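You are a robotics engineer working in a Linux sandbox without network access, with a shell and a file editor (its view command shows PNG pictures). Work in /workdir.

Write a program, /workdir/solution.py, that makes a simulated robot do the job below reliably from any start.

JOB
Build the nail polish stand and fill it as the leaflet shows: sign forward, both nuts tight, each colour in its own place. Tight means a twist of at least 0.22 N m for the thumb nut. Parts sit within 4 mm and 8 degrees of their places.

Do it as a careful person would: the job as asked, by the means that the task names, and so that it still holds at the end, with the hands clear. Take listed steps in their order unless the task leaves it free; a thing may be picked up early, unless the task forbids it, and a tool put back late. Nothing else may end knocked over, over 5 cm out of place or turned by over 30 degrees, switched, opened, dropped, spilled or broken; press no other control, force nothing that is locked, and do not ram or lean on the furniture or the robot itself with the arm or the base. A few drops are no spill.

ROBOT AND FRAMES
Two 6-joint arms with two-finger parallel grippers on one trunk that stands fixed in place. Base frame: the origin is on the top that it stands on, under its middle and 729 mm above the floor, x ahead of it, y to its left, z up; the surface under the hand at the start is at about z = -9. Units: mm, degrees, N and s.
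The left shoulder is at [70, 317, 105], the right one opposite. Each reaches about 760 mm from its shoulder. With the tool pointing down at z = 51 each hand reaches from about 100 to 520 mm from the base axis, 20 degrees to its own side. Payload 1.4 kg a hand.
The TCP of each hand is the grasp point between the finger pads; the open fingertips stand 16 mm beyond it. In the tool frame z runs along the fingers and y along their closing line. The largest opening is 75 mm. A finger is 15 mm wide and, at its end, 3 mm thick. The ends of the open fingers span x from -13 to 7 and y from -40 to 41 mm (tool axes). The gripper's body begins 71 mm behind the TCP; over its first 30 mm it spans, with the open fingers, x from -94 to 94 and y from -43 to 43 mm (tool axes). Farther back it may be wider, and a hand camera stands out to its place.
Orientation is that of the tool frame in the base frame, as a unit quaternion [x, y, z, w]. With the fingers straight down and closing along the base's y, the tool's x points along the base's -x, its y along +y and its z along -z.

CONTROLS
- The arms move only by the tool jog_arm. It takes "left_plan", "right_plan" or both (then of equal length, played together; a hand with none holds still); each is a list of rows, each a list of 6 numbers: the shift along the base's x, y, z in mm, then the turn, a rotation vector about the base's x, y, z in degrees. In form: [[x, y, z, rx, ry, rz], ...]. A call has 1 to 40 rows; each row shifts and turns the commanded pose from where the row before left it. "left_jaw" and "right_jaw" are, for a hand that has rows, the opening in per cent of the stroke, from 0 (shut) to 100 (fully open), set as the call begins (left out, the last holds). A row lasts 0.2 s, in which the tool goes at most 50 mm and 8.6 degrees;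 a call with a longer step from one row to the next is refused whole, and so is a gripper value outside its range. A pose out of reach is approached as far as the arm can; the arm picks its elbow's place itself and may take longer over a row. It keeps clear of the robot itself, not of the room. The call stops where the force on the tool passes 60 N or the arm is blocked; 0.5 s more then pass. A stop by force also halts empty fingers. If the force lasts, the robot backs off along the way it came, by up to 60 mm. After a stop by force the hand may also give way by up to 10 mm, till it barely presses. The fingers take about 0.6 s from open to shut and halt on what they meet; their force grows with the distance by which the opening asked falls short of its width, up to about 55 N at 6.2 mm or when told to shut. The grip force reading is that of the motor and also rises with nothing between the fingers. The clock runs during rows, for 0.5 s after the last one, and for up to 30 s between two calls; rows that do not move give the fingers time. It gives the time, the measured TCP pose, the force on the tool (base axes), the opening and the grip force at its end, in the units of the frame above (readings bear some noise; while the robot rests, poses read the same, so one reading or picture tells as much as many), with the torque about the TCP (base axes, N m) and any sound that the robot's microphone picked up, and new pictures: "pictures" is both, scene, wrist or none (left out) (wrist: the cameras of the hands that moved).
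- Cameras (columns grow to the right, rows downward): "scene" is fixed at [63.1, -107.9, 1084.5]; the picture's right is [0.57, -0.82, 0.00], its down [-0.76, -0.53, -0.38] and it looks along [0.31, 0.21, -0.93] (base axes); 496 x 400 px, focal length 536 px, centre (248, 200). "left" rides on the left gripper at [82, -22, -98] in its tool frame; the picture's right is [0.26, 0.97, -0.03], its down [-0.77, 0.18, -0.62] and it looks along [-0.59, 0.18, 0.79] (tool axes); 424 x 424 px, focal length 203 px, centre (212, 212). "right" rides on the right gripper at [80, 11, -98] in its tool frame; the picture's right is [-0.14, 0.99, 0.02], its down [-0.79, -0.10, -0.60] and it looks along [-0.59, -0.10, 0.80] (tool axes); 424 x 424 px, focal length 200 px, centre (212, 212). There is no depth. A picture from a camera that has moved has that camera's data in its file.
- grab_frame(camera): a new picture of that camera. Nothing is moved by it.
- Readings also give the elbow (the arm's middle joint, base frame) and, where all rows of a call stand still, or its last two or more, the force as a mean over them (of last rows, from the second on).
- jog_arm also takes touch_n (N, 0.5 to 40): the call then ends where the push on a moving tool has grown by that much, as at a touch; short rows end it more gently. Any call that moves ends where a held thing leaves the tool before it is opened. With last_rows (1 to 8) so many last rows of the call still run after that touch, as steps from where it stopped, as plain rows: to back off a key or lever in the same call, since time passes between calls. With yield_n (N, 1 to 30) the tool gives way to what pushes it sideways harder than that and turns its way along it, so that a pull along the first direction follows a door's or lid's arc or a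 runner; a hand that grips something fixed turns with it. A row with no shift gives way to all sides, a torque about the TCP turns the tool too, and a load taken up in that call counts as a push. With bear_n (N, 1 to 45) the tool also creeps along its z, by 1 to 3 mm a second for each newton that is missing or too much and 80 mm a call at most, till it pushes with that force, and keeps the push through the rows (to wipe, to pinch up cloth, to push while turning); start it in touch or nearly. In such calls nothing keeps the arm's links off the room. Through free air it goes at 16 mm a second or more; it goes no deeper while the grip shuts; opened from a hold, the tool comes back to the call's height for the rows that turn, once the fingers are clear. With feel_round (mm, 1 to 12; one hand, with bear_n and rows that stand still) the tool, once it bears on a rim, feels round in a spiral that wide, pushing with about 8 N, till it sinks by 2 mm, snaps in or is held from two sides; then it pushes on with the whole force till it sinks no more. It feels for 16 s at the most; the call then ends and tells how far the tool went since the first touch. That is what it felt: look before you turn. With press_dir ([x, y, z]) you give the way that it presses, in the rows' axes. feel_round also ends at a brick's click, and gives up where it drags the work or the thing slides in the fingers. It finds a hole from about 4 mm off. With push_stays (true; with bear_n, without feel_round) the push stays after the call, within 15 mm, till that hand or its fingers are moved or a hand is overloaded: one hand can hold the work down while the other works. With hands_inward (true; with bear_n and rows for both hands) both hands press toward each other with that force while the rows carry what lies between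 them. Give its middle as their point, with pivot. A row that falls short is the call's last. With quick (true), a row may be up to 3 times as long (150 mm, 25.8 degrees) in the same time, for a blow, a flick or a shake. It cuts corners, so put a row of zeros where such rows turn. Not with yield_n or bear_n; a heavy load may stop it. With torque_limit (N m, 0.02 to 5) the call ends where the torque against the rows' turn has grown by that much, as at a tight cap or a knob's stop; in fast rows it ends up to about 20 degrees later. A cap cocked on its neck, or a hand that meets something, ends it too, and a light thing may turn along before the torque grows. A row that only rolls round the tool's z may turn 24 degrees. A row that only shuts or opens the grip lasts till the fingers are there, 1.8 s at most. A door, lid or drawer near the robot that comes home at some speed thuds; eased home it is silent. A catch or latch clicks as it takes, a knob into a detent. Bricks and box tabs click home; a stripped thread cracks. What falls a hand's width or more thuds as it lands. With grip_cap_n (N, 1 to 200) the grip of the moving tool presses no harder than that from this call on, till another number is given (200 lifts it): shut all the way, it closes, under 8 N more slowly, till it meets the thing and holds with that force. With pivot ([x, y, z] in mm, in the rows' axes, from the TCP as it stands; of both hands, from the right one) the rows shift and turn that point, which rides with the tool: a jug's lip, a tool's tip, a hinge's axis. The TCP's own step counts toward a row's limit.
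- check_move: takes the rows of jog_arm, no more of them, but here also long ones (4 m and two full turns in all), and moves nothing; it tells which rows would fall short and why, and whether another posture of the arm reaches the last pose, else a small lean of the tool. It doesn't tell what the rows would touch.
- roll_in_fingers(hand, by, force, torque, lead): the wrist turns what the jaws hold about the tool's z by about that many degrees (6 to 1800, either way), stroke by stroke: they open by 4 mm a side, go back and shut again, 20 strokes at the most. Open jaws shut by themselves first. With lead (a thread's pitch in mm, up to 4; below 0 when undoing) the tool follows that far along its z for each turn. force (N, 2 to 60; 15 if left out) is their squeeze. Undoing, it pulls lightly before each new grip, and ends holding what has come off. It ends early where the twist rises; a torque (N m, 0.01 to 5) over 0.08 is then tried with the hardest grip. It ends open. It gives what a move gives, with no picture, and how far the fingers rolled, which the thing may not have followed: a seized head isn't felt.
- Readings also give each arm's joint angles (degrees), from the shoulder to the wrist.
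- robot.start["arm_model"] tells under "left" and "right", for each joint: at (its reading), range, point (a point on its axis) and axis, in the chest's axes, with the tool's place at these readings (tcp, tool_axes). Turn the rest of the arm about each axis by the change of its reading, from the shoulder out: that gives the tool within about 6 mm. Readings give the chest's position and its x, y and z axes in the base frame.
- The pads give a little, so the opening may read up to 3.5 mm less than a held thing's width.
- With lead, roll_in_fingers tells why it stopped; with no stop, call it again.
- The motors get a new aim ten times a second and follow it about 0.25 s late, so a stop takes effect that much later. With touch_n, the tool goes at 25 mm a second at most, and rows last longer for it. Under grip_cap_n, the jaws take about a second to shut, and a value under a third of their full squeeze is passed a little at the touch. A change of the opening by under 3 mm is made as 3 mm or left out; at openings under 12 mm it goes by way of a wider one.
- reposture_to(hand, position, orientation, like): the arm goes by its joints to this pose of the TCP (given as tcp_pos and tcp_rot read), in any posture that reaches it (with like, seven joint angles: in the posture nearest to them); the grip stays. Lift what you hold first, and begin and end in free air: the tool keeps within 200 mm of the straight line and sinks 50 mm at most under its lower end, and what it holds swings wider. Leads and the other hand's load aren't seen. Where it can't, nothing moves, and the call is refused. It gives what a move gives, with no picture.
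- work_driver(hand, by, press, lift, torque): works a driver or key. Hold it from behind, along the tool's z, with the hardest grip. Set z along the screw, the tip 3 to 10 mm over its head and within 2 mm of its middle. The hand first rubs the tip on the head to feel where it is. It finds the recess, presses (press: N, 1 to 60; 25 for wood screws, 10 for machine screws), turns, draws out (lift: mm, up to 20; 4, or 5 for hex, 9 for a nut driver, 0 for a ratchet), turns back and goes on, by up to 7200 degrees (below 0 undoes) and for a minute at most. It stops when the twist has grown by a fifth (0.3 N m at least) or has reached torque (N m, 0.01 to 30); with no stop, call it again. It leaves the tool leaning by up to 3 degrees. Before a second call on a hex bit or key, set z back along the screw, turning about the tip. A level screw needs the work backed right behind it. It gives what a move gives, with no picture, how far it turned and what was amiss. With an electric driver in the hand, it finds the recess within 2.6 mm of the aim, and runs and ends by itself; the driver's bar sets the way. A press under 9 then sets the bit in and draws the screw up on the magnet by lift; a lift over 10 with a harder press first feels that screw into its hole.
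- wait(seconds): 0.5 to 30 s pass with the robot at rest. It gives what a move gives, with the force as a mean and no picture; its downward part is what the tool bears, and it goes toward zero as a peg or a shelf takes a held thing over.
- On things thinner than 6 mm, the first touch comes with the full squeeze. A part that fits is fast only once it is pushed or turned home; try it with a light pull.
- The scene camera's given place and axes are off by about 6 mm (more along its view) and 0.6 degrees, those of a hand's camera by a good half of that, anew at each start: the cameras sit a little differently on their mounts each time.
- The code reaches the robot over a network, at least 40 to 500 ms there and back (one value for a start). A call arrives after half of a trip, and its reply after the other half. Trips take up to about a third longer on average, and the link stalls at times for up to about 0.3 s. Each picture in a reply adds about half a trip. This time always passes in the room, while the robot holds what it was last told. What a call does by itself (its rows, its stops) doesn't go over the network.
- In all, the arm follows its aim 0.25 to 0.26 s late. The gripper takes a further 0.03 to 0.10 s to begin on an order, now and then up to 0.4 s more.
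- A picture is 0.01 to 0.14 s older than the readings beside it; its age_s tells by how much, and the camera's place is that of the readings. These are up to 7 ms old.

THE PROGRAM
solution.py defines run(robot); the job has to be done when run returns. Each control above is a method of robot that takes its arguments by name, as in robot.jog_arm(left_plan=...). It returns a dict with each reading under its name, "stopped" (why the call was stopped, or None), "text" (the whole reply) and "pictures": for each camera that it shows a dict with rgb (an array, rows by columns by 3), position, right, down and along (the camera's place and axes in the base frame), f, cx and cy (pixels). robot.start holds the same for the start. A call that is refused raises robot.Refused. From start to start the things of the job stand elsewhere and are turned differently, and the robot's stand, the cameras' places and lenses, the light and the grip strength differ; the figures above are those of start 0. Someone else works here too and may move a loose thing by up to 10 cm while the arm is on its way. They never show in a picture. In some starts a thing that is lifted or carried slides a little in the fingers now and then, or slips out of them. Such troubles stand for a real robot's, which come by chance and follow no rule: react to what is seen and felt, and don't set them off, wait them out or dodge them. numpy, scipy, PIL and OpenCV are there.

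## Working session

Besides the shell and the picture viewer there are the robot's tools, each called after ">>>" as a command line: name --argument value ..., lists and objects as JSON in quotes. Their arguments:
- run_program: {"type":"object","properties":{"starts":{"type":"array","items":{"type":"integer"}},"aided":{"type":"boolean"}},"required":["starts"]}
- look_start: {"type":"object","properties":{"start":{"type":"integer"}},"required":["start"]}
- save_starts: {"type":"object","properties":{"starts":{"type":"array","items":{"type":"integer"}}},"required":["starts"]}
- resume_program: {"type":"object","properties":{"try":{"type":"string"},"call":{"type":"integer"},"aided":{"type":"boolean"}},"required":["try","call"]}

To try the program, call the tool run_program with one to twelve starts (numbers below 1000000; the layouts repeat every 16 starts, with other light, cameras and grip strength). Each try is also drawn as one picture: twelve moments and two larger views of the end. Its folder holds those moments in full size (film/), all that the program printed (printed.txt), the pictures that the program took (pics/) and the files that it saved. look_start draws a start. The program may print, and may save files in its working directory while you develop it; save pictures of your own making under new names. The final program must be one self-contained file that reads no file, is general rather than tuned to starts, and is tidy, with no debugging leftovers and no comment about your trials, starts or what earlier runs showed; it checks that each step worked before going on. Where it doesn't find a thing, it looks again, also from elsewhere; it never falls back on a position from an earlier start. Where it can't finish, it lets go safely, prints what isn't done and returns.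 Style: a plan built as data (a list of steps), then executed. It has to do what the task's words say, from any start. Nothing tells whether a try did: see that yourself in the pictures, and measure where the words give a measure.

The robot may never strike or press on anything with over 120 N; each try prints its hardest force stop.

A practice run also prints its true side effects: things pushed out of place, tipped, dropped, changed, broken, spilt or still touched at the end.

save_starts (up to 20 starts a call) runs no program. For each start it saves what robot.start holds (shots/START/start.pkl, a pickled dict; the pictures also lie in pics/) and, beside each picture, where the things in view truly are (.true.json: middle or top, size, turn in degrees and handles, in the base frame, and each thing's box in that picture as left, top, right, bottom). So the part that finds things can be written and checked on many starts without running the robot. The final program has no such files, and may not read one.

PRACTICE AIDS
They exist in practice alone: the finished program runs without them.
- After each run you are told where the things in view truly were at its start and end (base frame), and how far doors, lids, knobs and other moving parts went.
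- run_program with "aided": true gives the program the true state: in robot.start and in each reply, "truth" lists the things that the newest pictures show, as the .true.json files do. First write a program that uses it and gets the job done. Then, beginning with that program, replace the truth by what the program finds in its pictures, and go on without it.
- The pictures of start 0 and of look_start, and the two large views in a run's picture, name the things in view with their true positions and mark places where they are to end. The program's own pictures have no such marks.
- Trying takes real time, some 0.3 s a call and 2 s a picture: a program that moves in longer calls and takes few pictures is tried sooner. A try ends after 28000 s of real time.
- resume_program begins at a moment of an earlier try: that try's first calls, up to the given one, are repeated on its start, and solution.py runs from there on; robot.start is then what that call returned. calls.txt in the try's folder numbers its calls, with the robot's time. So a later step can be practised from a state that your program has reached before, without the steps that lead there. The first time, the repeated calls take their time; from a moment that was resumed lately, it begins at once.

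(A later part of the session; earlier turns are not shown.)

>>> run_program --starts '[207,208,209,210,211,213,221,222,223,224,237,238]'

```text
start 207: the program ran to its end; ended at 1806 s after 873 calls; force stops 0; side effects: none; picture: runs/038_start207/film.png
truly, at the start (base frame, mm): stepped side middle [427.0, 102.0, 87.0], turned -15.0 degrees; stepped side middle [506.0, 87.0, 87.0], turned -10.0 degrees; polish shelf middle [232.0, -267.0, 21.0], turned 80.0 degrees; polish shelf middle [308.0, -288.0, 21.0], turned -97.0 degrees; polish shelf middle [370.0, -321.0, 21.0], turned 80.0 degrees; header sign middle [417.0, -339.0, 36.0], turned -102.0 degrees; display polish bottle middle [514.0, 422.0, 40.0], turned -104.0 degrees; display polish bottle middle [382.0, 289.0, 40.0], turned -113.0 degrees; display polish bottle middle [498.0, 202.0, 40.0], turned 7.0 degrees; display polish bottle middle [308.0, 338.0, 40.0], turned -81.0 degrees; display polish bottle middle [548.0, 292.0, 40.0], turned 5.0 degrees; display polish bottle middle [303.0, 292.0, 40.0], turned 104.0 degrees; display polish bottle middle [447.0, 359.0, 40.0], turned 145.0 degrees; display polish bottle middle [319.0, 462.0, 40.0], turned -34.0 degrees; display polish bottle middle [360.0, 401.0, 40.0], turned 107.0 degrees; display polish bottle middle [464.0, 426.0, 40.0], turned -5.0 degrees
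truly, at the end (base frame, mm): stepped side middle [329.0, 231.0, 103.0], turned -100.0 degrees; stepped side middle [296.0, 33.0, 103.0], turned -100.0 degrees; polish shelf middle [303.0, 133.0, 78.0], turned 80.0 degrees; polish shelf middle [260.0, 141.0, 53.0], turned -99.0 degrees; polish shelf middle [347.0, 126.0, 103.0], turned -100.0 degrees; header sign middle [378.0, 120.0, 188.0], turned -99.0 degrees; display polish bottle middle [272.0, 207.0, 86.0], turned -125.0 degrees; display polish bottle middle [263.0, 162.0, 86.0], turned -126.0 degrees; display polish bottle middle [257.0, 118.0, 86.0], turned 39.0 degrees; display polish bottle middle [249.0, 75.0, 86.0], turned -106.0 degrees; display polish bottle middle [316.0, 199.0, 111.0], turned 1.0 degrees; display polish bottle middle [307.0, 155.0, 111.0], turned 93.0 degrees; display polish bottle middle [299.0, 110.0, 111.0], turned 118.0 degrees; display polish bottle middle [292.0, 66.0, 111.0], turned -80.0 degrees; display polish bottle middle [359.0, 191.0, 136.0], turned 81.0 degrees; display polish bottle middle [351.0, 147.0, 136.0], turned -23.0 degrees
A nut is tight at 0.39 N m.
A nut is tight at 0.39 N m.
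The stand is built and filled.

start 208: the program ran to its end; ended at 1972 s after 948 calls; force stops 0; side effects: none; picture: runs/038_start208/film.png
truly, at the start (base frame, mm): stepped side middle [393.0, 266.0, 92.0], turned 12.0 degrees; stepped side middle [424.0, 255.0, 85.0], turned 6.0 degrees; polish shelf middle [303.0, -195.0, 18.0], turned 98.0 degrees; polish shelf middle [383.0, -162.0, 18.0], turned 95.0 degrees; polish shelf middle [473.0, -143.0, 18.0], turned -82.0 degrees; header sign middle [545.0, -130.0, 34.0], turned -89.0 degrees; display polish bottle middle [393.0, 384.0, 37.0], turned 37.0 degrees; display polish bottle middle [327.0, 475.0, 37.0], turned 44.0 degrees; display polish bottle middle [358.0, 523.0, 37.0], turned 131.0 degrees; display polish bottle middle [236.0, 484.0, 37.0], turned 154.0 degrees; display polish bottle middle [323.0, 433.0, 37.0], turned -95.0 degrees; display polish bottle middle [117.0, 440.0, 37.0], turned 28.0 degrees; display polish bottle middle [396.0, 479.0, 37.0], turned -54.0 degrees; display polish bottle middle [114.0, 395.0, 37.0], turned -89.0 degrees; display polish bottle middle [245.0, 559.0, 37.0], turned 115.0 degrees; display polish bottle middle [281.0, 419.0, 37.0], turned 127.0 degrees
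truly, at the end (base frame, mm): stepped side middle [228.0, 341.0, 101.0], turned -78.0 degrees; stepped side middle [269.0, 146.0, 101.0], turned -78.0 degrees; polish shelf middle [196.0, 233.0, 50.0], turned 102.0 degrees; polish shelf middle [239.0, 242.0, 75.0], turned 102.0 degrees; polish shelf middle [283.0, 251.0, 100.0], turned -78.0 degrees; header sign middle [314.0, 257.0, 185.0], turned -78.0 degrees; display polish bottle middle [183.0, 299.0, 83.0], turned 85.0 degrees; display polish bottle middle [192.0, 255.0, 83.0], turned 30.0 degrees; display polish bottle middle [201.0, 211.0, 83.0], turned 107.0 degrees; display polish bottle middle [209.0, 167.0, 83.0], turned 121.0 degrees; display polish bottle middle [225.0, 308.0, 108.0], turned -82.0 degrees; display polish bottle middle [234.0, 264.0, 108.0], turned -72.0 degrees; display polish bottle middle [244.0, 219.0, 108.0], turned -59.0 degrees; display polish bottle middle [252.0, 177.0, 108.0], turned 123.0 degrees; display polish bottle middle [270.0, 317.0, 133.0], turned 67.0 degrees; display polish bottle middle [279.0, 274.0, 133.0], turned 172.0 degrees
A nut is tight at 0.39 N m.
A nut is tight at 0.40 N m.
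Trying to fill pocket 4 of the back row: the bottle slipped in the fingers.
The stand is built and filled.

start 209: the program ran to its end; ended at 1871 s after 943 calls; force stops 0; side effects: none; picture: runs/038_start209/film.png
truly, at the start (base frame, mm): stepped side middle [454.0, 74.0, 86.0], turned -3.0 degrees; stepped side middle [499.0, 85.0, 86.0], turned -1.0 degrees; polish shelf middle [280.0, -342.0, 19.0], turned 87.0 degrees; polish shelf middle [345.0, -339.0, 19.0], turned 85.0 degrees; polish shelf middle [420.0, -359.0, 19.0], turned -100.0 degrees; header sign middle [498.0, -334.0, 35.0], turned -92.0 degrees; display polish bottle middle [325.0, 376.0, 38.0], turned 25.0 degrees; display polish bottle middle [510.0, 189.0, 38.0], turned 59.0 degrees; display polish bottle middle [419.0, 401.0, 38.0], turned 88.0 degrees; display polish bottle middle [506.0, 398.0, 38.0], turned -159.0 degrees; display polish bottle middle [523.0, 327.0, 38.0], turned 104.0 degrees; display polish bottle middle [240.0, 385.0, 38.0], turned -114.0 degrees; display polish bottle middle [452.0, 221.0, 38.0], turned 69.0 degrees; display polish bottle middle [437.0, 331.0, 38.0], turned 110.0 degrees; display polish bottle middle [313.0, 326.0, 38.0], turned 169.0 degrees; display polish bottle middle [424.0, 261.0, 38.0], turned 107.0 degrees
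truly, at the end (base frame, mm): stepped side middle [323.0, 193.0, 102.0], turned -93.0 degrees; stepped side middle [313.0, -7.0, 102.0], turned -93.0 degrees; polish shelf middle [265.0, 96.0, 51.0], turned -93.0 degrees; polish shelf middle [309.0, 93.0, 76.0], turned -93.0 degrees; polish shelf middle [353.0, 91.0, 101.0], turned 87.0 degrees; header sign middle [385.0, 90.0, 187.0], turned -93.0 degrees; display polish bottle middle [268.0, 163.0, 84.0], turned 5.0 degrees; display polish bottle middle [266.0, 118.0, 84.0], turned 88.0 degrees; display polish bottle middle [264.0, 73.0, 84.0], turned 63.0 degrees; display polish bottle middle [260.0, 28.0, 84.0], turned -168.0 degrees; display polish bottle middle [313.0, 160.0, 109.0], turned 85.0 degrees; display polish bottle middle [309.0, 115.0, 109.0], turned -174.0 degrees; display polish bottle middle [307.0, 70.0, 109.0], turned 126.0 degrees; display polish bottle middle [304.0, 25.0, 109.0], turned 98.0 degrees; display polish bottle middle [358.0, 157.0, 134.0], turned 156.0 degrees; display polish bottle middle [355.0, 113.0, 134.0], turned 123.0 degrees
A nut is tight at 0.41 N m.
A nut is tight at 0.43 N m.
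The stand is built and filled.

start 210: the program ran to its end; ended at 1830 s after 967 calls; force stops 0; side effects: none; picture: runs/038_start210/film.png
truly, at the start (base frame, mm): stepped side middle [425.0, 160.0, 89.0], turned -1.0 degrees; stepped side middle [464.0, 157.0, 89.0], turned -5.0 degrees; polish shelf middle [248.0, -273.0, 23.0], turned 79.0 degrees; polish shelf middle [339.0, -264.0, 23.0], turned 90.0 degrees; polish shelf middle [397.0, -281.0, 23.0], turned 87.0 degrees; header sign middle [474.0, -249.0, 38.0], turned 84.0 degrees; display polish bottle middle [203.0, 467.0, 42.0], turned -100.0 degrees; display polish bottle middle [327.0, 371.0, 42.0], turned 144.0 degrees; display polish bottle middle [241.0, 400.0, 42.0], turned 133.0 degrees; display polish bottle middle [197.0, 396.0, 42.0], turned 66.0 degrees; display polish bottle middle [325.0, 412.0, 42.0], turned 108.0 degrees; display polish bottle middle [430.0, 439.0, 42.0], turned -79.0 degrees; display polish bottle middle [378.0, 489.0, 42.0], turned -1.0 degrees; display polish bottle middle [397.0, 340.0, 42.0], turned -164.0 degrees; display polish bottle middle [495.0, 375.0, 42.0], turned 99.0 degrees; display polish bottle middle [374.0, 409.0, 42.0], turned -38.0 degrees
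truly, at the end (base frame, mm): stepped side middle [291.0, 274.0, 105.0], turned -91.0 degrees; stepped side middle [287.0, 74.0, 105.0], turned -91.0 degrees; polish shelf middle [235.0, 175.0, 55.0], turned 89.0 degrees; polish shelf middle [279.0, 175.0, 80.0], turned 89.0 degrees; polish shelf middle [324.0, 173.0, 105.0], turned 89.0 degrees; header sign middle [356.0, 173.0, 190.0], turned -91.0 degrees; display polish bottle middle [236.0, 243.0, 88.0], turned -155.0 degrees; display polish bottle middle [236.0, 198.0, 88.0], turned 128.0 degrees; display polish bottle middle [234.0, 153.0, 88.0], turned 139.0 degrees; display polish bottle middle [234.0, 108.0, 88.0], turned 3.0 degrees; display polish bottle middle [281.0, 242.0, 113.0], turned 118.0 degrees; display polish bottle middle [280.0, 198.0, 113.0], turned -105.0 degrees; display polish bottle middle [279.0, 153.0, 113.0], turned -30.0 degrees; display polish bottle middle [278.0, 108.0, 113.0], turned -144.0 degrees; display polish bottle middle [326.0, 240.0, 138.0], turned 53.0 degrees; display polish bottle middle [326.0, 195.0, 138.0], turned -52.0 degrees
Trying to fit the front shelf: stopped in row 11 (right hand): the held thing left the tool; the commanded pose is now the measured one.
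A nut is tight at 0.40 N m.
A nut is tight at 0.41 N m.
The stand is built and filled.

start 211: the program ran to its end; ended at 1731 s after 874 calls; force stops 0; side effects: none; picture: runs/038_start211/film.png
truly, at the start (base frame, mm): stepped side middle [397.0, 107.0, 84.0], turned 2.0 degrees; stepped side middle [456.0, 115.0, 84.0], turned 4.0 degrees; polish shelf middle [285.0, -308.0, 18.0], turned 88.0 degrees; polish shelf middle [354.0, -331.0, 18.0], turned -97.0 degrees; polish shelf middle [433.0, -319.0, 18.0], turned 92.0 degrees; header sign middle [496.0, -296.0, 33.0], turned 100.0 degrees; display polish bottle middle [421.0, 449.0, 37.0], turned 19.0 degrees; display polish bottle middle [387.0, 262.0, 37.0], turned 64.0 degrees; display polish bottle middle [262.0, 391.0, 37.0], turned 27.0 degrees; display polish bottle middle [405.0, 353.0, 37.0], turned 90.0 degrees; display polish bottle middle [454.0, 294.0, 37.0], turned 118.0 degrees; display polish bottle middle [180.0, 295.0, 37.0], turned 128.0 degrees; display polish bottle middle [340.0, 421.0, 37.0], turned 58.0 degrees; display polish bottle middle [317.0, 376.0, 37.0], turned 2.0 degrees; display polish bottle middle [266.0, 284.0, 37.0], turned -1.0 degrees; display polish bottle middle [460.0, 380.0, 37.0], turned 24.0 degrees
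truly, at the end (base frame, mm): stepped side middle [272.0, 220.0, 100.0], turned -88.0 degrees; stepped side middle [280.0, 20.0, 100.0], turned -88.0 degrees; polish shelf middle [312.0, 121.0, 100.0], turned -88.0 degrees; polish shelf middle [223.0, 118.0, 50.0], turned 92.0 degrees; polish shelf middle [267.0, 119.0, 75.0], turned -88.0 degrees; header sign middle [343.0, 122.0, 185.0], turned -88.0 degrees; display polish bottle middle [221.0, 185.0, 83.0], turned -14.0 degrees; display polish bottle middle [221.0, 140.0, 83.0], turned -56.0 degrees; display polish bottle middle [223.0, 96.0, 83.0], turned -2.0 degrees; display polish bottle middle [225.0, 50.0, 83.0], turned 88.0 degrees; display polish bottle middle [264.0, 186.0, 108.0], turned 113.0 degrees; display polish bottle middle [265.0, 142.0, 108.0], turned 99.0 degrees; display polish bottle middle [267.0, 97.0, 108.0], turned 30.0 degrees; display polish bottle middle [268.0, 53.0, 108.0], turned -11.0 degrees; display polish bottle middle [310.0, 188.0, 133.0], turned 43.0 degrees; display polish bottle middle [311.0, 142.0, 133.0], turned 12.0 degrees
A nut is tight at 0.46 N m.
A nut is tight at 0.38 N m.
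The stand is built and filled.

start 213: the program ran to its end; ended at 1785 s after 921 calls; force stops 0; side effects: none; picture: runs/038_start213/film.png
truly, at the start (base frame, mm): stepped side middle [440.0, 62.0, 87.0], turned -12.0 degrees; stepped side middle [520.0, 51.0, 87.0], turned -12.0 degrees; polish shelf middle [229.0, -306.0, 21.0], turned 83.0 degrees; polish shelf middle [304.0, -344.0, 21.0], turned 70.0 degrees; polish shelf middle [375.0, -345.0, 21.0], turned 72.0 degrees; header sign middle [453.0, -346.0, 36.0], turned 70.0 degrees; display polish bottle middle [528.0, 168.0, 40.0], turned -57.0 degrees; display polish bottle middle [309.0, 432.0, 40.0], turned -167.0 degrees; display polish bottle middle [349.0, 300.0, 40.0], turned 128.0 degrees; display polish bottle middle [512.0, 208.0, 40.0], turned 175.0 degrees; display polish bottle middle [469.0, 182.0, 40.0], turned -152.0 degrees; display polish bottle middle [289.0, 321.0, 40.0], turned 119.0 degrees; display polish bottle middle [453.0, 396.0, 40.0], turned 30.0 degrees; display polish bottle middle [444.0, 282.0, 40.0], turned -119.0 degrees; display polish bottle middle [527.0, 295.0, 40.0], turned 13.0 degrees; display polish bottle middle [417.0, 324.0, 40.0], turned -42.0 degrees
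truly, at the end (base frame, mm): stepped side middle [348.0, 201.0, 103.0], turned -102.0 degrees; stepped side middle [307.0, 5.0, 103.0], turned -102.0 degrees; polish shelf middle [362.0, 96.0, 102.0], turned 78.0 degrees; polish shelf middle [275.0, 114.0, 52.0], turned 78.0 degrees; polish shelf middle [318.0, 105.0, 77.0], turned 78.0 degrees; header sign middle [393.0, 90.0, 188.0], turned -101.0 degrees; display polish bottle middle [289.0, 180.0, 85.0], turned -14.0 degrees; display polish bottle middle [281.0, 135.0, 85.0], turned 159.0 degrees; display polish bottle middle [270.0, 92.0, 85.0], turned 114.0 degrees; display polish bottle middle [261.0, 48.0, 85.0], turned -173.0 degrees; display polish bottle middle [333.0, 172.0, 110.0], turned -28.0 degrees; display polish bottle middle [323.0, 127.0, 110.0], turned 104.0 degrees; display polish bottle middle [314.0, 82.0, 110.0], turned 1.0 degrees; display polish bottle middle [304.0, 38.0, 110.0], turned -131.0 degrees; display polish bottle middle [377.0, 161.0, 135.0], turned 0.0 degrees; display polish bottle middle [367.0, 117.0, 135.0], turned -73.0 degrees
A nut is tight at 0.41 N m.
A nut is tight at 0.43 N m.
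The stand is built and filled.

start 221: the program ran to its end; ended at 2154 s after 996 calls; force stops 0; side effects: none; picture: runs/038_start221/film.png
truly, at the start (base frame, mm): stepped side middle [388.0, 262.0, 92.0], turned 14.0 degrees; stepped side middle [448.0, 278.0, 92.0], turned 14.0 degrees; polish shelf middle [343.0, -194.0, 26.0], turned 104.0 degrees; polish shelf middle [418.0, -169.0, 26.0], turned 104.0 degrees; polish shelf middle [479.0, -170.0, 26.0], turned 101.0 degrees; header sign middle [558.0, -151.0, 41.0], turned 90.0 degrees; display polish bottle middle [342.0, 449.0, 45.0], turned 128.0 degrees; display polish bottle middle [263.0, 501.0, 45.0], turned -147.0 degrees; display polish bottle middle [388.0, 436.0, 45.0], turned -21.0 degrees; display polish bottle middle [187.0, 492.0, 45.0], turned -34.0 degrees; display polish bottle middle [412.0, 375.0, 45.0], turned 147.0 degrees; display polish bottle middle [210.0, 421.0, 45.0], turned 54.0 degrees; display polish bottle middle [282.0, 664.0, 12.0], turned -172.0 degrees; display polish bottle middle [253.0, 417.0, 45.0], turned 69.0 degrees; display polish bottle middle [240.0, 558.0, 45.0], turned 20.0 degrees; display polish bottle middle [122.0, 395.0, 45.0], turned -65.0 degrees
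truly, at the end (base frame, mm): stepped side middle [228.0, 337.0, 108.0], turned -76.0 degrees; stepped side middle [277.0, 143.0, 108.0], turned -76.0 degrees; polish shelf middle [201.0, 227.0, 58.0], turned 104.0 degrees; polish shelf middle [244.0, 237.0, 83.0], turned 104.0 degrees; polish shelf middle [287.0, 248.0, 108.0], turned 104.0 degrees; header sign middle [317.0, 257.0, 193.0], turned -75.0 degrees; display polish bottle middle [185.0, 291.0, 91.0], turned 116.0 degrees; display polish bottle middle [197.0, 248.0, 91.0], turned -172.0 degrees; display polish bottle middle [207.0, 204.0, 91.0], turned -8.0 degrees; display polish bottle middle [217.0, 161.0, 91.0], turned -77.0 degrees; display polish bottle middle [228.0, 303.0, 116.0], turned 165.0 degrees; display polish bottle middle [239.0, 259.0, 116.0], turned 10.0 degrees; display polish bottle middle [250.0, 215.0, 116.0], turned -159.0 degrees; display polish bottle middle [262.0, 172.0, 116.0], turned 58.0 degrees; display polish bottle middle [271.0, 314.0, 141.0], turned -10.0 degrees; display polish bottle middle [282.0, 270.0, 141.0], turned -155.0 degrees
A nut is tight at 0.38 N m.
A nut is tight at 0.40 N m.
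The stand is built and filled.

start 222: the program ran to its end; ended at 2190 s after 950 calls; force stops 0; side effects: none; picture: runs/038_start222/film.png
truly, at the start (base frame, mm): stepped side middle [383.0, 256.0, 90.0], turned 12.0 degrees; stepped side middle [444.0, 269.0, 90.0], turned 12.0 degrees; polish shelf middle [334.0, -200.0, 24.0], turned 109.0 degrees; polish shelf middle [391.0, -158.0, 24.0], turned 107.0 degrees; polish shelf middle [467.0, -160.0, 24.0], turned 102.0 degrees; header sign middle [526.0, -157.0, 39.0], turned -79.0 degrees; display polish bottle middle [416.0, 371.0, 43.0], turned 158.0 degrees; display polish bottle middle [356.0, 376.0, 43.0], turned 100.0 degrees; display polish bottle middle [309.0, 423.0, 43.0], turned 127.0 degrees; display polish bottle middle [228.0, 488.0, 43.0], turned -164.0 degrees; display polish bottle middle [130.0, 535.0, 43.0], turned -101.0 degrees; display polish bottle middle [351.0, 575.0, 43.0], turned 91.0 degrees; display polish bottle middle [296.0, 558.0, 43.0], turned 42.0 degrees; display polish bottle middle [171.0, 534.0, 43.0], turned 102.0 degrees; display polish bottle middle [196.0, 398.0, 43.0], turned 76.0 degrees; display polish bottle middle [231.0, 436.0, 43.0], turned 17.0 degrees
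truly, at the end (base frame, mm): stepped side middle [226.0, 338.0, 106.0], turned -78.0 degrees; stepped side middle [267.0, 142.0, 106.0], turned -78.0 degrees; polish shelf middle [194.0, 230.0, 56.0], turned 102.0 degrees; polish shelf middle [237.0, 238.0, 81.0], turned 101.0 degrees; polish shelf middle [281.0, 247.0, 106.0], turned 102.0 degrees; header sign middle [312.0, 254.0, 191.0], turned -78.0 degrees; display polish bottle middle [181.0, 297.0, 89.0], turned -160.0 degrees; display polish bottle middle [190.0, 251.0, 89.0], turned 177.0 degrees; display polish bottle middle [198.0, 207.0, 89.0], turned 146.0 degrees; display polish bottle middle [207.0, 163.0, 89.0], turned 159.0 degrees; display polish bottle middle [224.0, 304.0, 114.0], turned -159.0 degrees; display polish bottle middle [234.0, 260.0, 114.0], turned 62.0 degrees; display polish bottle middle [242.0, 216.0, 114.0], turned 4.0 degrees; display polish bottle middle [252.0, 173.0, 114.0], turned 56.0 degrees; display polish bottle middle [268.0, 312.0, 139.0], turned 103.0 degrees; display polish bottle middle [277.0, 268.0, 139.0], turned 30.0 degrees
Trying to fit the back shelf: stopped in row 5 (right hand): the held thing left the tool; the commanded pose is now the measured one.
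A nut is tight at 0.40 N m.
A nut is tight at 0.40 N m.
The stand is built and filled.

start 223: the program ran to its end; ended at 1962 s after 925 calls; force stops 0; side effects: none; picture: runs/038_start223/film.png
truly, at the start (base frame, mm): stepped side middle [427.0, 102.0, 87.0], turned -15.0 degrees; stepped side middle [506.0, 87.0, 87.0], turned -10.0 degrees; polish shelf middle [232.0, -267.0, 21.0], turned 80.0 degrees; polish shelf middle [308.0, -288.0, 21.0], turned -97.0 degrees; polish shelf middle [370.0, -321.0, 21.0], turned 80.0 degrees; header sign middle [417.0, -339.0, 36.0], turned -102.0 degrees; display polish bottle middle [514.0, 422.0, 40.0], turned -104.0 degrees; display polish bottle middle [382.0, 289.0, 40.0], turned -113.0 degrees; display polish bottle middle [308.0, 338.0, 40.0], turned -81.0 degrees; display polish bottle middle [548.0, 292.0, 40.0], turned 5.0 degrees; display polish bottle middle [303.0, 292.0, 40.0], turned 104.0 degrees; display polish bottle middle [447.0, 359.0, 40.0], turned 145.0 degrees; display polish bottle middle [319.0, 462.0, 40.0], turned -34.0 degrees; display polish bottle middle [360.0, 401.0, 40.0], turned 107.0 degrees; display polish bottle middle [464.0, 426.0, 40.0], turned -5.0 degrees; display polish bottle middle [536.0, 347.0, 40.0], turned -101.0 degrees
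truly, at the end (base frame, mm): stepped side middle [329.0, 231.0, 103.0], turned -100.0 degrees; stepped side middle [296.0, 34.0, 103.0], turned -100.0 degrees; polish shelf middle [303.0, 133.0, 78.0], turned 80.0 degrees; polish shelf middle [260.0, 142.0, 53.0], turned -100.0 degrees; polish shelf middle [347.0, 126.0, 103.0], turned -100.0 degrees; header sign middle [378.0, 121.0, 188.0], turned -100.0 degrees; display polish bottle middle [272.0, 208.0, 86.0], turned -138.0 degrees; display polish bottle middle [265.0, 164.0, 86.0], turned -84.0 degrees; display polish bottle middle [257.0, 120.0, 86.0], turned 47.0 degrees; display polish bottle middle [249.0, 74.0, 86.0], turned -100.0 degrees; display polish bottle middle [316.0, 200.0, 111.0], turned -1.0 degrees; display polish bottle middle [307.0, 155.0, 111.0], turned 96.0 degrees; display polish bottle middle [300.0, 111.0, 111.0], turned 129.0 degrees; display polish bottle middle [291.0, 66.0, 111.0], turned -77.0 degrees; display polish bottle middle [360.0, 193.0, 136.0], turned 79.0 degrees; display polish bottle middle [351.0, 148.0, 136.0], turned -21.0 degrees
A nut is tight at 0.41 N m.
A nut is tight at 0.46 N m.
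The stand is built and filled.

start 224: the program ran to its end; ended at 2226 s after 946 calls; force stops 0; side effects: none; picture: runs/038_start224/film.png
truly, at the start (base frame, mm): stepped side middle [377.0, 259.0, 84.0], turned 12.0 degrees; stepped side middle [424.0, 255.0, 85.0], turned 6.0 degrees; polish shelf middle [303.0, -195.0, 18.0], turned 98.0 degrees; polish shelf middle [383.0, -162.0, 18.0], turned 95.0 degrees; polish shelf middle [473.0, -143.0, 18.0], turned -82.0 degrees; header sign middle [545.0, -130.0, 34.0], turned -89.0 degrees; display polish bottle middle [393.0, 384.0, 37.0], turned 37.0 degrees; display polish bottle middle [327.0, 475.0, 37.0], turned 44.0 degrees; display polish bottle middle [358.0, 523.0, 37.0], turned 131.0 degrees; display polish bottle middle [236.0, 484.0, 37.0], turned 154.0 degrees; display polish bottle middle [323.0, 433.0, 37.0], turned -95.0 degrees; display polish bottle middle [117.0, 440.0, 37.0], turned 28.0 degrees; display polish bottle middle [396.0, 479.0, 37.0], turned -54.0 degrees; display polish bottle middle [114.0, 395.0, 37.0], turned -89.0 degrees; display polish bottle middle [245.0, 559.0, 37.0], turned 115.0 degrees; display polish bottle middle [281.0, 419.0, 37.0], turned 127.0 degrees
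truly, at the end (base frame, mm): stepped side middle [228.0, 342.0, 100.0], turned -78.0 degrees; stepped side middle [269.0, 146.0, 101.0], turned -78.0 degrees; polish shelf middle [196.0, 233.0, 50.0], turned 102.0 degrees; polish shelf middle [239.0, 243.0, 75.0], turned 102.0 degrees; polish shelf middle [283.0, 252.0, 100.0], turned -78.0 degrees; header sign middle [314.0, 258.0, 185.0], turned -78.0 degrees; display polish bottle middle [183.0, 298.0, 83.0], turned 82.0 degrees; display polish bottle middle [192.0, 254.0, 83.0], turned 21.0 degrees; display polish bottle middle [202.0, 210.0, 83.0], turned 110.0 degrees; display polish bottle middle [211.0, 166.0, 83.0], turned 122.0 degrees; display polish bottle middle [225.0, 308.0, 108.0], turned -82.0 degrees; display polish bottle middle [234.0, 265.0, 108.0], turned -70.0 degrees; display polish bottle middle [244.0, 220.0, 108.0], turned -69.0 degrees; display polish bottle middle [254.0, 176.0, 108.0], turned 128.0 degrees; display polish bottle middle [270.0, 319.0, 133.0], turned 69.0 degrees; display polish bottle middle [279.0, 274.0, 133.0], turned 172.0 degrees
A nut is tight at 0.46 N m.
A nut is tight at 0.40 N m.
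Trying to fill pocket 4 of the middle row: left hand would fall short: row 6 (row 6: the arm would meet the robot's body; short by 3.0 mm and 0.0 degrees; no clear posture reaches the last pose from here; it does with the tool turned by [-10.0, -11.0, 0.0] degrees about the base axes).
Trying to fill pocket 4 of the middle row: left hand would fall short: row 6 (row 6: the arm would meet the robot's body; short by 5.0 mm and 0.0 degrees; no clear posture reaches the last pose from here; it does with the tool turned by [-28.0, -2.0, 11.0] degrees about the base axes).
Trying to fill pocket 4 of the middle row: left hand would fall short: row 5, 6 (row 5: joint 4 at its end (1 is at the shoulder); short by 8.0 mm and 0.0 degrees; no clear posture reaches the last pose from here; it does with the tool turned by [10.0, -10.0, -5.0] degrees about the base axes).
Trying to fill pocket 4 of the middle row: the left hand is out of reach.
Trying to fill pocket 4 of the middle row: left hand would fall short: row 6 (row 6: the arm would meet the robot's body; short by 5.0 mm and 0.0 degrees; no clear posture reaches the last pose from here; it does with the tool turned by [-28.0, -2.0, 11.0] degrees about the base axes).
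Trying to fill pocket 4 of the middle row: left hand would fall short: row 5, 6 (row 5: joint 4 at its end (1 is at the shoulder); short by 7.0 mm and 0.0 degrees; no clear posture reaches the last pose from here; it does with the tool turned by [10.0, -10.0, -4.0] degrees about the base axes).
Trying to fill pocket 4 of the middle row: left hand would fall short: row 5, 6 (row 5: the arm would meet the robot's body; short by 6.0 mm and 0.0 degrees; no clear posture reaches the last pose from here; it does with the tool turned by [-30.0, -2.0, 1.0] degrees about the base axes).
The stand is built and filled.

start 237: the program ran to its end; ended at 2331 s after 1138 calls; force stops 0; side effects: none; picture: runs/038_start237/film.png
truly, at the start (base frame, mm): stepped side middle [388.0, 262.0, 92.0], turned 14.0 degrees; stepped side middle [448.0, 278.0, 92.0], turned 14.0 degrees; polish shelf middle [343.0, -194.0, 26.0], turned 104.0 degrees; polish shelf middle [418.0, -169.0, 26.0], turned 104.0 degrees; polish shelf middle [479.0, -170.0, 26.0], turned 101.0 degrees; header sign middle [558.0, -151.0, 41.0], turned 90.0 degrees; display polish bottle middle [342.0, 449.0, 45.0], turned 128.0 degrees; display polish bottle middle [263.0, 501.0, 45.0], turned -147.0 degrees; display polish bottle middle [388.0, 436.0, 45.0], turned -21.0 degrees; display polish bottle middle [187.0, 492.0, 45.0], turned -34.0 degrees; display polish bottle middle [412.0, 375.0, 45.0], turned 147.0 degrees; display polish bottle middle [210.0, 421.0, 45.0], turned 54.0 degrees; display polish bottle middle [288.0, 653.0, 12.0], turned 17.0 degrees; display polish bottle middle [253.0, 417.0, 45.0], turned 69.0 degrees; display polish bottle middle [240.0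, 558.0, 45.0], turned 20.0 degrees; display polish bottle middle [122.0, 395.0, 45.0], turned -65.0 degrees
truly, at the end (base frame, mm): stepped side middle [228.0, 337.0, 108.0], turned -76.0 degrees; stepped side middle [277.0, 143.0, 108.0], turned -76.0 degrees; polish shelf middle [202.0, 228.0, 58.0], turned 104.0 degrees; polish shelf middle [244.0, 238.0, 83.0], turned 104.0 degrees; polish shelf middle [287.0, 249.0, 108.0], turned 104.0 degrees; header sign middle [318.0, 257.0, 193.0], turned -76.0 degrees; display polish bottle middle [186.0, 292.0, 91.0], turned 118.0 degrees; display polish bottle middle [197.0, 250.0, 91.0], turned -168.0 degrees; display polish bottle middle [207.0, 206.0, 91.0], turned -7.0 degrees; display polish bottle middle [219.0, 163.0, 91.0], turned -76.0 degrees; display polish bottle middle [228.0, 304.0, 116.0], turned 176.0 degrees; display polish bottle middle [239.0, 260.0, 116.0], turned 70.0 degrees; display polish bottle middle [251.0, 215.0, 116.0], turned 180.0 degrees; display polish bottle middle [260.0, 173.0, 116.0], turned 57.0 degrees; display polish bottle middle [271.0, 314.0, 141.0], turned -9.0 degrees; display polish bottle middle [282.0, 271.0, 141.0], turned -8.0 degrees
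A nut is tight at 0.43 N m.
A nut is tight at 0.38 N m.
Trying to fill pocket 1 of the back row: the bottle does not sit right.
Trying to fill pocket 1 of the back row: the bottle does not sit right.
Trying to fill pocket 3 of the middle row: the bottle does not go in.
The stand is built and filled.

start 238: the program ran to its end; ended at 2053 s after 1037 calls; force stops 0; side effects: none; picture: runs/038_start238/film.png
truly, at the start (base frame, mm): stepped side middle [383.0, 256.0, 90.0], turned 12.0 degrees; stepped side middle [444.0, 269.0, 90.0], turned 12.0 degrees; polish shelf middle [334.0, -200.0, 24.0], turned 109.0 degrees; polish shelf middle [391.0, -158.0, 24.0], turned 107.0 degrees; polish shelf middle [467.0, -160.0, 24.0], turned 102.0 degrees; header sign middle [526.0, -157.0, 39.0], turned -79.0 degrees; display polish bottle middle [416.0, 371.0, 43.0], turned 158.0 degrees; display polish bottle middle [356.0, 376.0, 43.0], turned 100.0 degrees; display polish bottle middle [309.0, 423.0, 43.0], turned 127.0 degrees; display polish bottle middle [228.0, 488.0, 43.0], turned -164.0 degrees; display polish bottle middle [130.0, 535.0, 43.0], turned -101.0 degrees; display polish bottle middle [351.0, 575.0, 43.0], turned 91.0 degrees; display polish bottle middle [296.0, 558.0, 43.0], turned 42.0 degrees; display polish bottle middle [171.0, 534.0, 43.0], turned 102.0 degrees; display polish bottle middle [196.0, 398.0, 43.0], turned 76.0 degrees; display polish bottle middle [231.0, 436.0, 43.0], turned 17.0 degrees
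truly, at the end (base frame, mm): stepped side middle [226.0, 338.0, 106.0], turned -78.0 degrees; stepped side middle [267.0, 142.0, 106.0], turned -78.0 degrees; polish shelf middle [195.0, 230.0, 56.0], turned 102.0 degrees; polish shelf middle [237.0, 239.0, 81.0], turned 102.0 degrees; polish shelf middle [281.0, 247.0, 106.0], turned 102.0 degrees; header sign middle [312.0, 254.0, 191.0], turned -78.0 degrees; display polish bottle middle [182.0, 295.0, 89.0], turned -164.0 degrees; display polish bottle middle [191.0, 252.0, 89.0], turned 174.0 degrees; display polish bottle middle [201.0, 208.0, 89.0], turned 144.0 degrees; display polish bottle middle [210.0, 164.0, 89.0], turned 164.0 degrees; display polish bottle middle [224.0, 306.0, 114.0], turned -160.0 degrees; display polish bottle middle [233.0, 261.0, 114.0], turned 65.0 degrees; display polish bottle middle [243.0, 216.0, 114.0], turned 8.0 degrees; display polish bottle middle [251.0, 172.0, 114.0], turned 45.0 degrees; display polish bottle middle [268.0, 313.0, 139.0], turned 104.0 degrees; display polish bottle middle [277.0, 269.0, 139.0], turned 30.0 degrees
Trying to fit the sign: the sign slipped in the fingers.
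Trying to fit the sign: the fingers missed the sign.
A nut is tight at 0.38 N m.
A nut is tight at 0.38 N m.
The stand is built and filled.
```

```bash
cd /workdir; rm -rf runs/038*/pics; tar czf src_038.tgz src; cat dev/lg.sh dev/lp.sh; grep -n "FAILED" runs/038_start224/log.txt | cut -c1-100; grep -n FAILED runs/038_start237/log.txt | cut -c1-100
```

```text
# lg.sh 017_101 [grep args]
d=$(ls -d /workdir/runs/$(echo $1 | sed 's/_\([0-9]\)/_start\1/; /_/!s/$/*/') | head -1); shift
if [ $# -eq 0 ]; then grep -v -e found -e travel -e settle -e ' track ' -e CHECKP -e '^  ' $d/log.txt; else grep "$@" $d/log.txt; fi | sed 's/np.float64//g; s/array//g; s/  */ /g; s/\[ /[/g; s/ \]/]/g' | cut -c1-${W:-170}
# lp.sh RUN from to : compact log
r=$1; a=$2; b=$3; shift 3
W=${W:-150} sh /workdir/dev/lg.sh $r -e hops -e peck -e home -e FAIL -e SLIP -e LOST -e released -e gripped -e STAND -e "set down" -e search -e ">>" "$@" | awk -v a=$a -v b=$b '$1>=a&&$1<=b' | sed -E 's/(peck \[[^]]*\] \[[^]]*\]) \[([^ ]* [^ ]*).*\]/\1 \2/; s/(\.[0-9])[0-9]/\1/g; s/^([0-9]+) [0-9]+/\1/'
569:773 1762 FAILED left hand would fall short: row 6 (row 6: the arm would meet the robot's body; s
579:782 1780 FAILED left hand would fall short: row 6 (row 6: the arm would meet the robot's body; s
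583:784 1782 FAILED left hand would fall short: row 5, 6 (row 5: joint 4 at its end (1 is at the sho
592:790 1796 FAILED the left hand is out of reach
602:799 1815 FAILED left hand would fall short: row 6 (row 6: the arm would meet the robot's body; s
606:801 1816 FAILED left hand would fall short: row 5, 6 (row 5: joint 4 at its end (1 is at the sho
616:807 1831 FAILED left hand would fall short: row 5, 6 (row 5: the arm would meet the robot's body
495:723 1400 FAILED the bottle does not sit right
529:764 1497 FAILED the bottle does not sit right
733:970 1947 FAILED the bottle does not go in
```

```bash
cd /workdir; sed -n 558,640p runs/038_start224/log.txt | grep -v CHECKP | sed 's/np.float64//g; s/array//g; s/  */ /g' | cut -c1-200
```

```text
766 1747 released [-0.65 -0.36 -0.02 -0.13 0.03 0.02]
766 1747 STEP fill pocket 4 of the middle row
766 1747 hops [('left', (5.7), ([ 0., 0., 60.]), ([ 0., 0., -1.]), ([ -9. , -67.5, 55. ]))]
766 1747 travel right [-10. -28. 6. -14. 0. 0.] 2
768 1754 travel left [ 42.32 -31.09 42.39 -11.78 4.71 -39.42] 4
770 1758 track bottle [-0.85 0.6 0.19 -0.06 -0.07 0.23] 0.85 74.35
770 1758 settle [ 2.25 6.57 6.35 0.42 0.69 -0.17]
771 1760 settle [ 1.98 2.84 0.25 -0.1 0.32 -0.22]
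772 1762 settle [ 1.22 1.3 -0.37 -0.22 0.23 0.12]
773 1762 >> CHECK left hand would fall short: row 6 (row 6: the arm would meet the robot's body; short by 3.0 mm and 0.0 degrees; no clear posture reaches the last pose from here; it does with the too
773 1762 FAILED left hand would fall short: row 6 (row 6: the arm would meet the robot's body; short by 3.0 mm and 0.0 degrees; no clear posture reaches the last pose from here; it does with the tool 
773 1762 STEP fill pocket 4 of the middle row
776 1766 travel left [ 30. -28. 6. -14. 0. 0.] 2
778 1769 hops [('left', (7.8), ([ 1.03, 0. , 59.82]), ([-0.34, 0. , -0.94]), ([ -9. , -67.5, 55. ]))]
778 1769 travel left [ 32.16 -13.69 38.83 -6.95 13.65 -27.35] 2
780 1778 track bottle [ 0.81 0.09 0.19 0.15 -0.84 0.12] 0.82 54.22
780 1778 settle [-2.53 3.61 4.62 0.61 1.15 -0.49]
781 1780 settle [-0.12 2.01 0.62 0.66 0.14 -0.13]
782 1780 >> CHECK left hand would fall short: row 6 (row 6: the arm would meet the robot's body; short by 5.0 mm and 0.0 degrees; no clear posture reaches the last pose from here; it does with the too
782 1780 FAILED left hand would fall short: row 6 (row 6: the arm would meet the robot's body; short by 5.0 mm and 0.0 degrees; no clear posture reaches the last pose from here; it does with the tool 
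782 1780 STEP fill pocket 4 of the middle row
784 1782 >> CHECK left hand would fall short: row 5, 6 (row 5: joint 4 at its end (1 is at the shoulder); short by 8.0 mm and 0.0 degrees; no clear posture reaches the last pose from here; it does wit
784 1782 FAILED left hand would fall short: row 5, 6 (row 5: joint 4 at its end (1 is at the shoulder); short by 8.0 mm and 0.0 degrees; no clear posture reaches the last pose from here; it does with 
784 1782 STEP fill pocket 4 of the middle row
784 1782 travel left [ 30. -28. 6. -14. 0. 0.] 2
786 1786 hops [('left', (10.5), ([ 0., 0., 60.]), ([ 0., 0., -1.]), ([ -9. , -67.5, 55. ]))]
786 1786 travel left [ 43.63 -31.83 42.46 -11.85 4.1 -40.4 ] 2
788 1793 track bottle [-0.1 -0.03 0.03 0.06 -0.38 -0.05] 0.80 74.49
788 1793 settle [-0.27 0.51 3.51 -0.2 1.26 0.43]
790 1796 >> left hand out of reach, approached as far as the arm can: row 6 (row 6: the arm would meet the robot's body; short by 6.0 mm and 0.0 degrees)
790 1796 FAILED the left hand is out of reach
790 1796 STEP fill pocket 4 of the middle row
793 1800 travel left [ 30. -28. 6. -14. 0. 0.] 2
795 1803 hops [('left', (13.4), ([ 1.03, 0. , 59.82]), ([-0.34, 0. , -0.94]), ([ -9. , -67.5, 55. ]))]
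795 1803 travel left [ 32.84 -15.38 39.18 -7.3 13.11 -28.23] 2
797 1812 track bottle [ 0.18 0.13 -0.18 0. 0.18 -0.09] 0.84 59.73
797 1812 settle [-1.57 -4.53 5.29 -0.5 -0.51 -0.13]
798 1815 settle [ 0.05 -1.29 -0.12 -0.23 -0.27 -0.25]
799 1815 >> CHECK left hand would fall short: row 6 (row 6: the arm would meet the robot's body; short by 5.0 mm and 0.0 degrees; no clear posture reaches the last pose from here; it does with the too
799 1815 FAILED left hand would fall short: row 6 (row 6: the arm would meet the robot's body; short by 5.0 mm and 0.0 degrees; no clear posture reaches the last pose from here; it does with the tool 
799 1815 STEP fill pocket 4 of the middle row
801 1816 >> CHECK left hand would fall short: row 5, 6 (row 5: joint 4 at its end (1 is at the shoulder); short by 7.0 mm and 0.0 degrees; no clear posture reaches the last pose from here; it does wit
801 1816 FAILED left hand would fall short: row 5, 6 (row 5: joint 4 at its end (1 is at the shoulder); short by 7.0 mm and 0.0 degrees; no clear posture reaches the last pose from here; it does with 
801 1816 STEP fill pocket 4 of the middle row
801 1816 travel left [ 30. -28. 6. -14. 0. 0.] 2
803 1820 hops [('left', (15.6), ([ 0., 0., 60.]), ([ 0., 0., -1.]), ([ -9. , -67.5, 55. ]))]
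803 1820 travel left [ 44.16 -32.36 42.66 -11.95 3.7 -41.15] 2
805 1828 track bottle [ 0.19 0.04 -0.32 0.12 -0.3 0.16] 0.83 74.56
805 1828 settle [ 0.3 -0.2 5.81 -0.25 0.2 0.04]
806 1831 settle [-2.25 -1.1 -0.45 -0.18 0.42 -0.31]
807 1831 >> CHECK left hand would fall short: row 5, 6 (row 5: the arm would meet the robot's body; short by 6.0 mm and 0.0 degrees; no clear posture reaches the last pose from here; it does with the 
807 1831 FAILED left hand would fall short: row 5, 6 (row 5: the arm would meet the robot's body; short by 6.0 mm and 0.0 degrees; no clear posture reaches the last pose from here; it does with the to
807 1831 STEP fill pocket 4 of the middle row
810 1835 travel left [ 30. -28. 6. -14. 0. 0.] 2
812 1838 hops [('left', (17.3), ([ 2.74, 0. , 64.52]), ([-0.34, 0. , -0.94]), ([ -9. , -67.5, 55. ]))]
812 1838 travel left [ 25.23 -18.88 41.9 -8.07 15.25 -35.35] 3
814 1847 track bottle [-0.47 0.12 -0.1 0.17 0.72 0.3 ] 0.83 58.18
814 1847 settle [-1.33 -1.63 4.34 -1.27 -0.19 0.02]
815 1849 settle [-0.51 0.69 -0.88 -0.12 -0.05 0.48]
817 1852 track bottle [-0.06 -0.33 0.07 -0.4 0.08 -0.14] 0.80 65.73
817 1852 settle [ 0.36 -0.48 3.31 0.28 0.07 -0.02]
818 1854 settle [ 0.82 0.68 2.36 -0.15 -0.44 0.23]
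819 1856 settle [-0.71 0.47 3.37 -0.02 -0.11 0.16]
820 1858 settle [-1.49 0.3 3.05 -0.09 0.08 0. ]
821 1860 settle [-0.16 0.36 2.58 0.06 -0.06 0.12]
822 1862 gripped 13.80 27.20 [-0.61 0.13 1.58 -0.12 0.41 0.18]
825 1866 track bottle [ 0.71 0.28 0.11 -0.45 0.27 -0.08] 0.83 33.40
825 1866 travel left [-59.07 -15.99 23.76 -10.59 21.67 -95.62] 5
827 1889 travel right [ 42.57 14.63 13.12 -59.77 29.96 -41.56] 2
830 1895 track bottle [ 0.05 -0.12 0.48 0.12 0.37 -0.09] 0.85 102.04
831 1898 track bottle [-0.51 0.4 0.43 -0. -0.2 -0.1 ] 0.81 98.96
832 1902 track bottle [ 0.5 -0.28 -0.11 0.07 0.39 -0.05] 0.82 67.32
832 1902 peck [-0.17 0.53 -2.98] [ 0.31 -0.17 0.03] [0. 0. 0. 0. 0. 0.] 4.00
833 1905 track bottle [ 0.11 -0.08 -0.05 0.09 0.1 -0. ] 0.79 64.45
833 1905 home [0.11 0.11] [ 0.69 -0.47 0.11 0.11 -0.08 -0.14]
```

```bash
cd /workdir; sh dev/lp.sh 038_237 680 810; sh dev/lp.sh 038_237 935 1000; echo; sh dev/lg.sh 038_238 -e FAILED -e SLIP -e LOST; sh dev/lg.sh 038_210 -e FAILED -e SLIP -e LOST -e search; sh dev/lg.sh 038_222 -e FAILED -e SLIP -e LOST -e search
```

```text
692 hops [('left', (2.0), ([-1.9, 0. , 59.3]), ([0.6, 0. , -0.7]), ([35. , 67.5, 80.]))]
699 gripped 14.1 28.5 [0.4 -0.2 -1.1 0.0 0.0 0.0]
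710 peck [-0.8 -0.2 -4.1] [-0.5 1.4 -0.1] 0. 0. 4.0
711 home [0.1 0.1] [0.0 0.2 0.1 0.1 0.4 0.4]
715 released [0.1 -0.3 -0.0 -0.4 0.7 -0.0]
723 FAILED the bottle does not sit right
731 hops [('left', (2.4), ([-1.9, 0. , 59.3]), ([0.6, 0. , -0.7]), ([35. , 67.5, 80.]))]
740 gripped 14.1 27.1 [-0.4 0.8 0.1 0.0 -0.2 -0.1]
751 peck [0.8 0.9 -4.3] [0.7 -1.1 0.2] 0. 0. 4.0
752 home [-0.0 -0.0] [-0.6 -0.5 -0.0 -0.8 1.9 -0.0]
756 released [1.3 0.2 0.2 0.2 -0.5 -0.1]
764 FAILED the bottle does not sit right
780 STAND [-1.2 5.8 0. 0. -0. -0.0] [(0.72436944755966), (0.866330960430046), (0.7998692192653), (0.687332979907925), (0.485206977860177),
782 hops [('left', (2.7), ([0., 0., 60.]), ([0., 0., -1.]), ([55.2, 293.6, -16.2])), ('left', (2.2), ([-2.1, 0. , 59.1]), ([0.7, 0. , -0.7
789 gripped 14.4 27.3 [-0.3 0.2 -0.6 0.1 0.0 -0.2]
796 set down [0.1 0.5 -0.4 -0.0 -0.1 -0.0]
800 released [-0.0 0.6 0.4 0.8 -0.0 0.0]
806 gripped 13.7 27.7 [-0.0 -0.6 0.3 -0.4 -0.3 -0.2]
935 set down [-2.4 1.0 1.4 -0.3 0.2 -0.4]
939 released [-1.4 2.8 1.2 -0.1 0.3 -1.7]
948 gripped 26.3 25.5 [-0.9 0.4 -1.4 0.0 0.0 0.2]
959 peck [1.0 0.2 -0.3] [0.4 -0.5 -0.2] 0. 0. 4.0
960 peck [0.8 0.7 -0.3] [0.0 0.1 -0.4] -0.5 -0.3 4.0
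961 peck [0.1 0.5 -0.3] [0.3 -0.1 -0.2] -0.8 -0.6 4.0
962 peck [-0.7 1.3 1.3] [-0.9 2.3 0.2] -0.8 -0.8 4.0
964 peck [2.0 0.4 2.9] [1.3 0.7 -0.4] -0.5 -1.1 5.5
965 peck [2.0 1.6 3.1] [1.3 -0.6 -0.5] -1.2 -1.7 7.0
966 peck [1.8 2.2 3.9] [1.7 -1.4 -0.6] -1.6 -2.0 7.0
968 peck [0.3 0.9 2.8] [1.6 -0.3 -0.6] -2.1 -2.9 7.0
969 peck [-0.7 1.5 2.8] [0.8 0.3 -0.2] -1.9 -2.8 7.0
970 peck [-0.0 0.0 2.8] [1.1 0.0 -0.2] -1.6 -3.0 7.0
970 FAILED the bottle does not go in
972 hops [('right', (2.6), ([-11.3, -0.0, 19.6]), ([0.9, -0. , -0.3]), ([-99. , -282.1, -3.0])), ('left', (7.0), ([-7.5, 0. , 22.7]), ([
977 set down [3.3 3.3 -6.5 2.1 -3.3 0.7]
981 released [-2.8 5.4 -1. -0.2 0.3 1.9]
990 gripped 26.3 26.8 [-1.0 0.5 -0.5 -0.0 0.3 0.0]

222 467 SLIP [-6.24 -0.66 -0.29 -0.1 1.04 0.07]
225 474 SLIP [-6.82 -0.72 -0.08 -0.19 0.35 -0.17]
232 485 FAILED the sign slipped in the fingers
245 518 FAILED the fingers missed the sign
130 276 FAILED stopped in row 11 (right hand): the held thing left the tool; the commanded pose is now the measured one
132 280 search shelf [-9.76 -262.52]
176 433 FAILED stopped in row 5 (right hand): the held thing left the tool; the commanded pose is now the measured one
180 444 search shelf [68.9 -420.72]
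```

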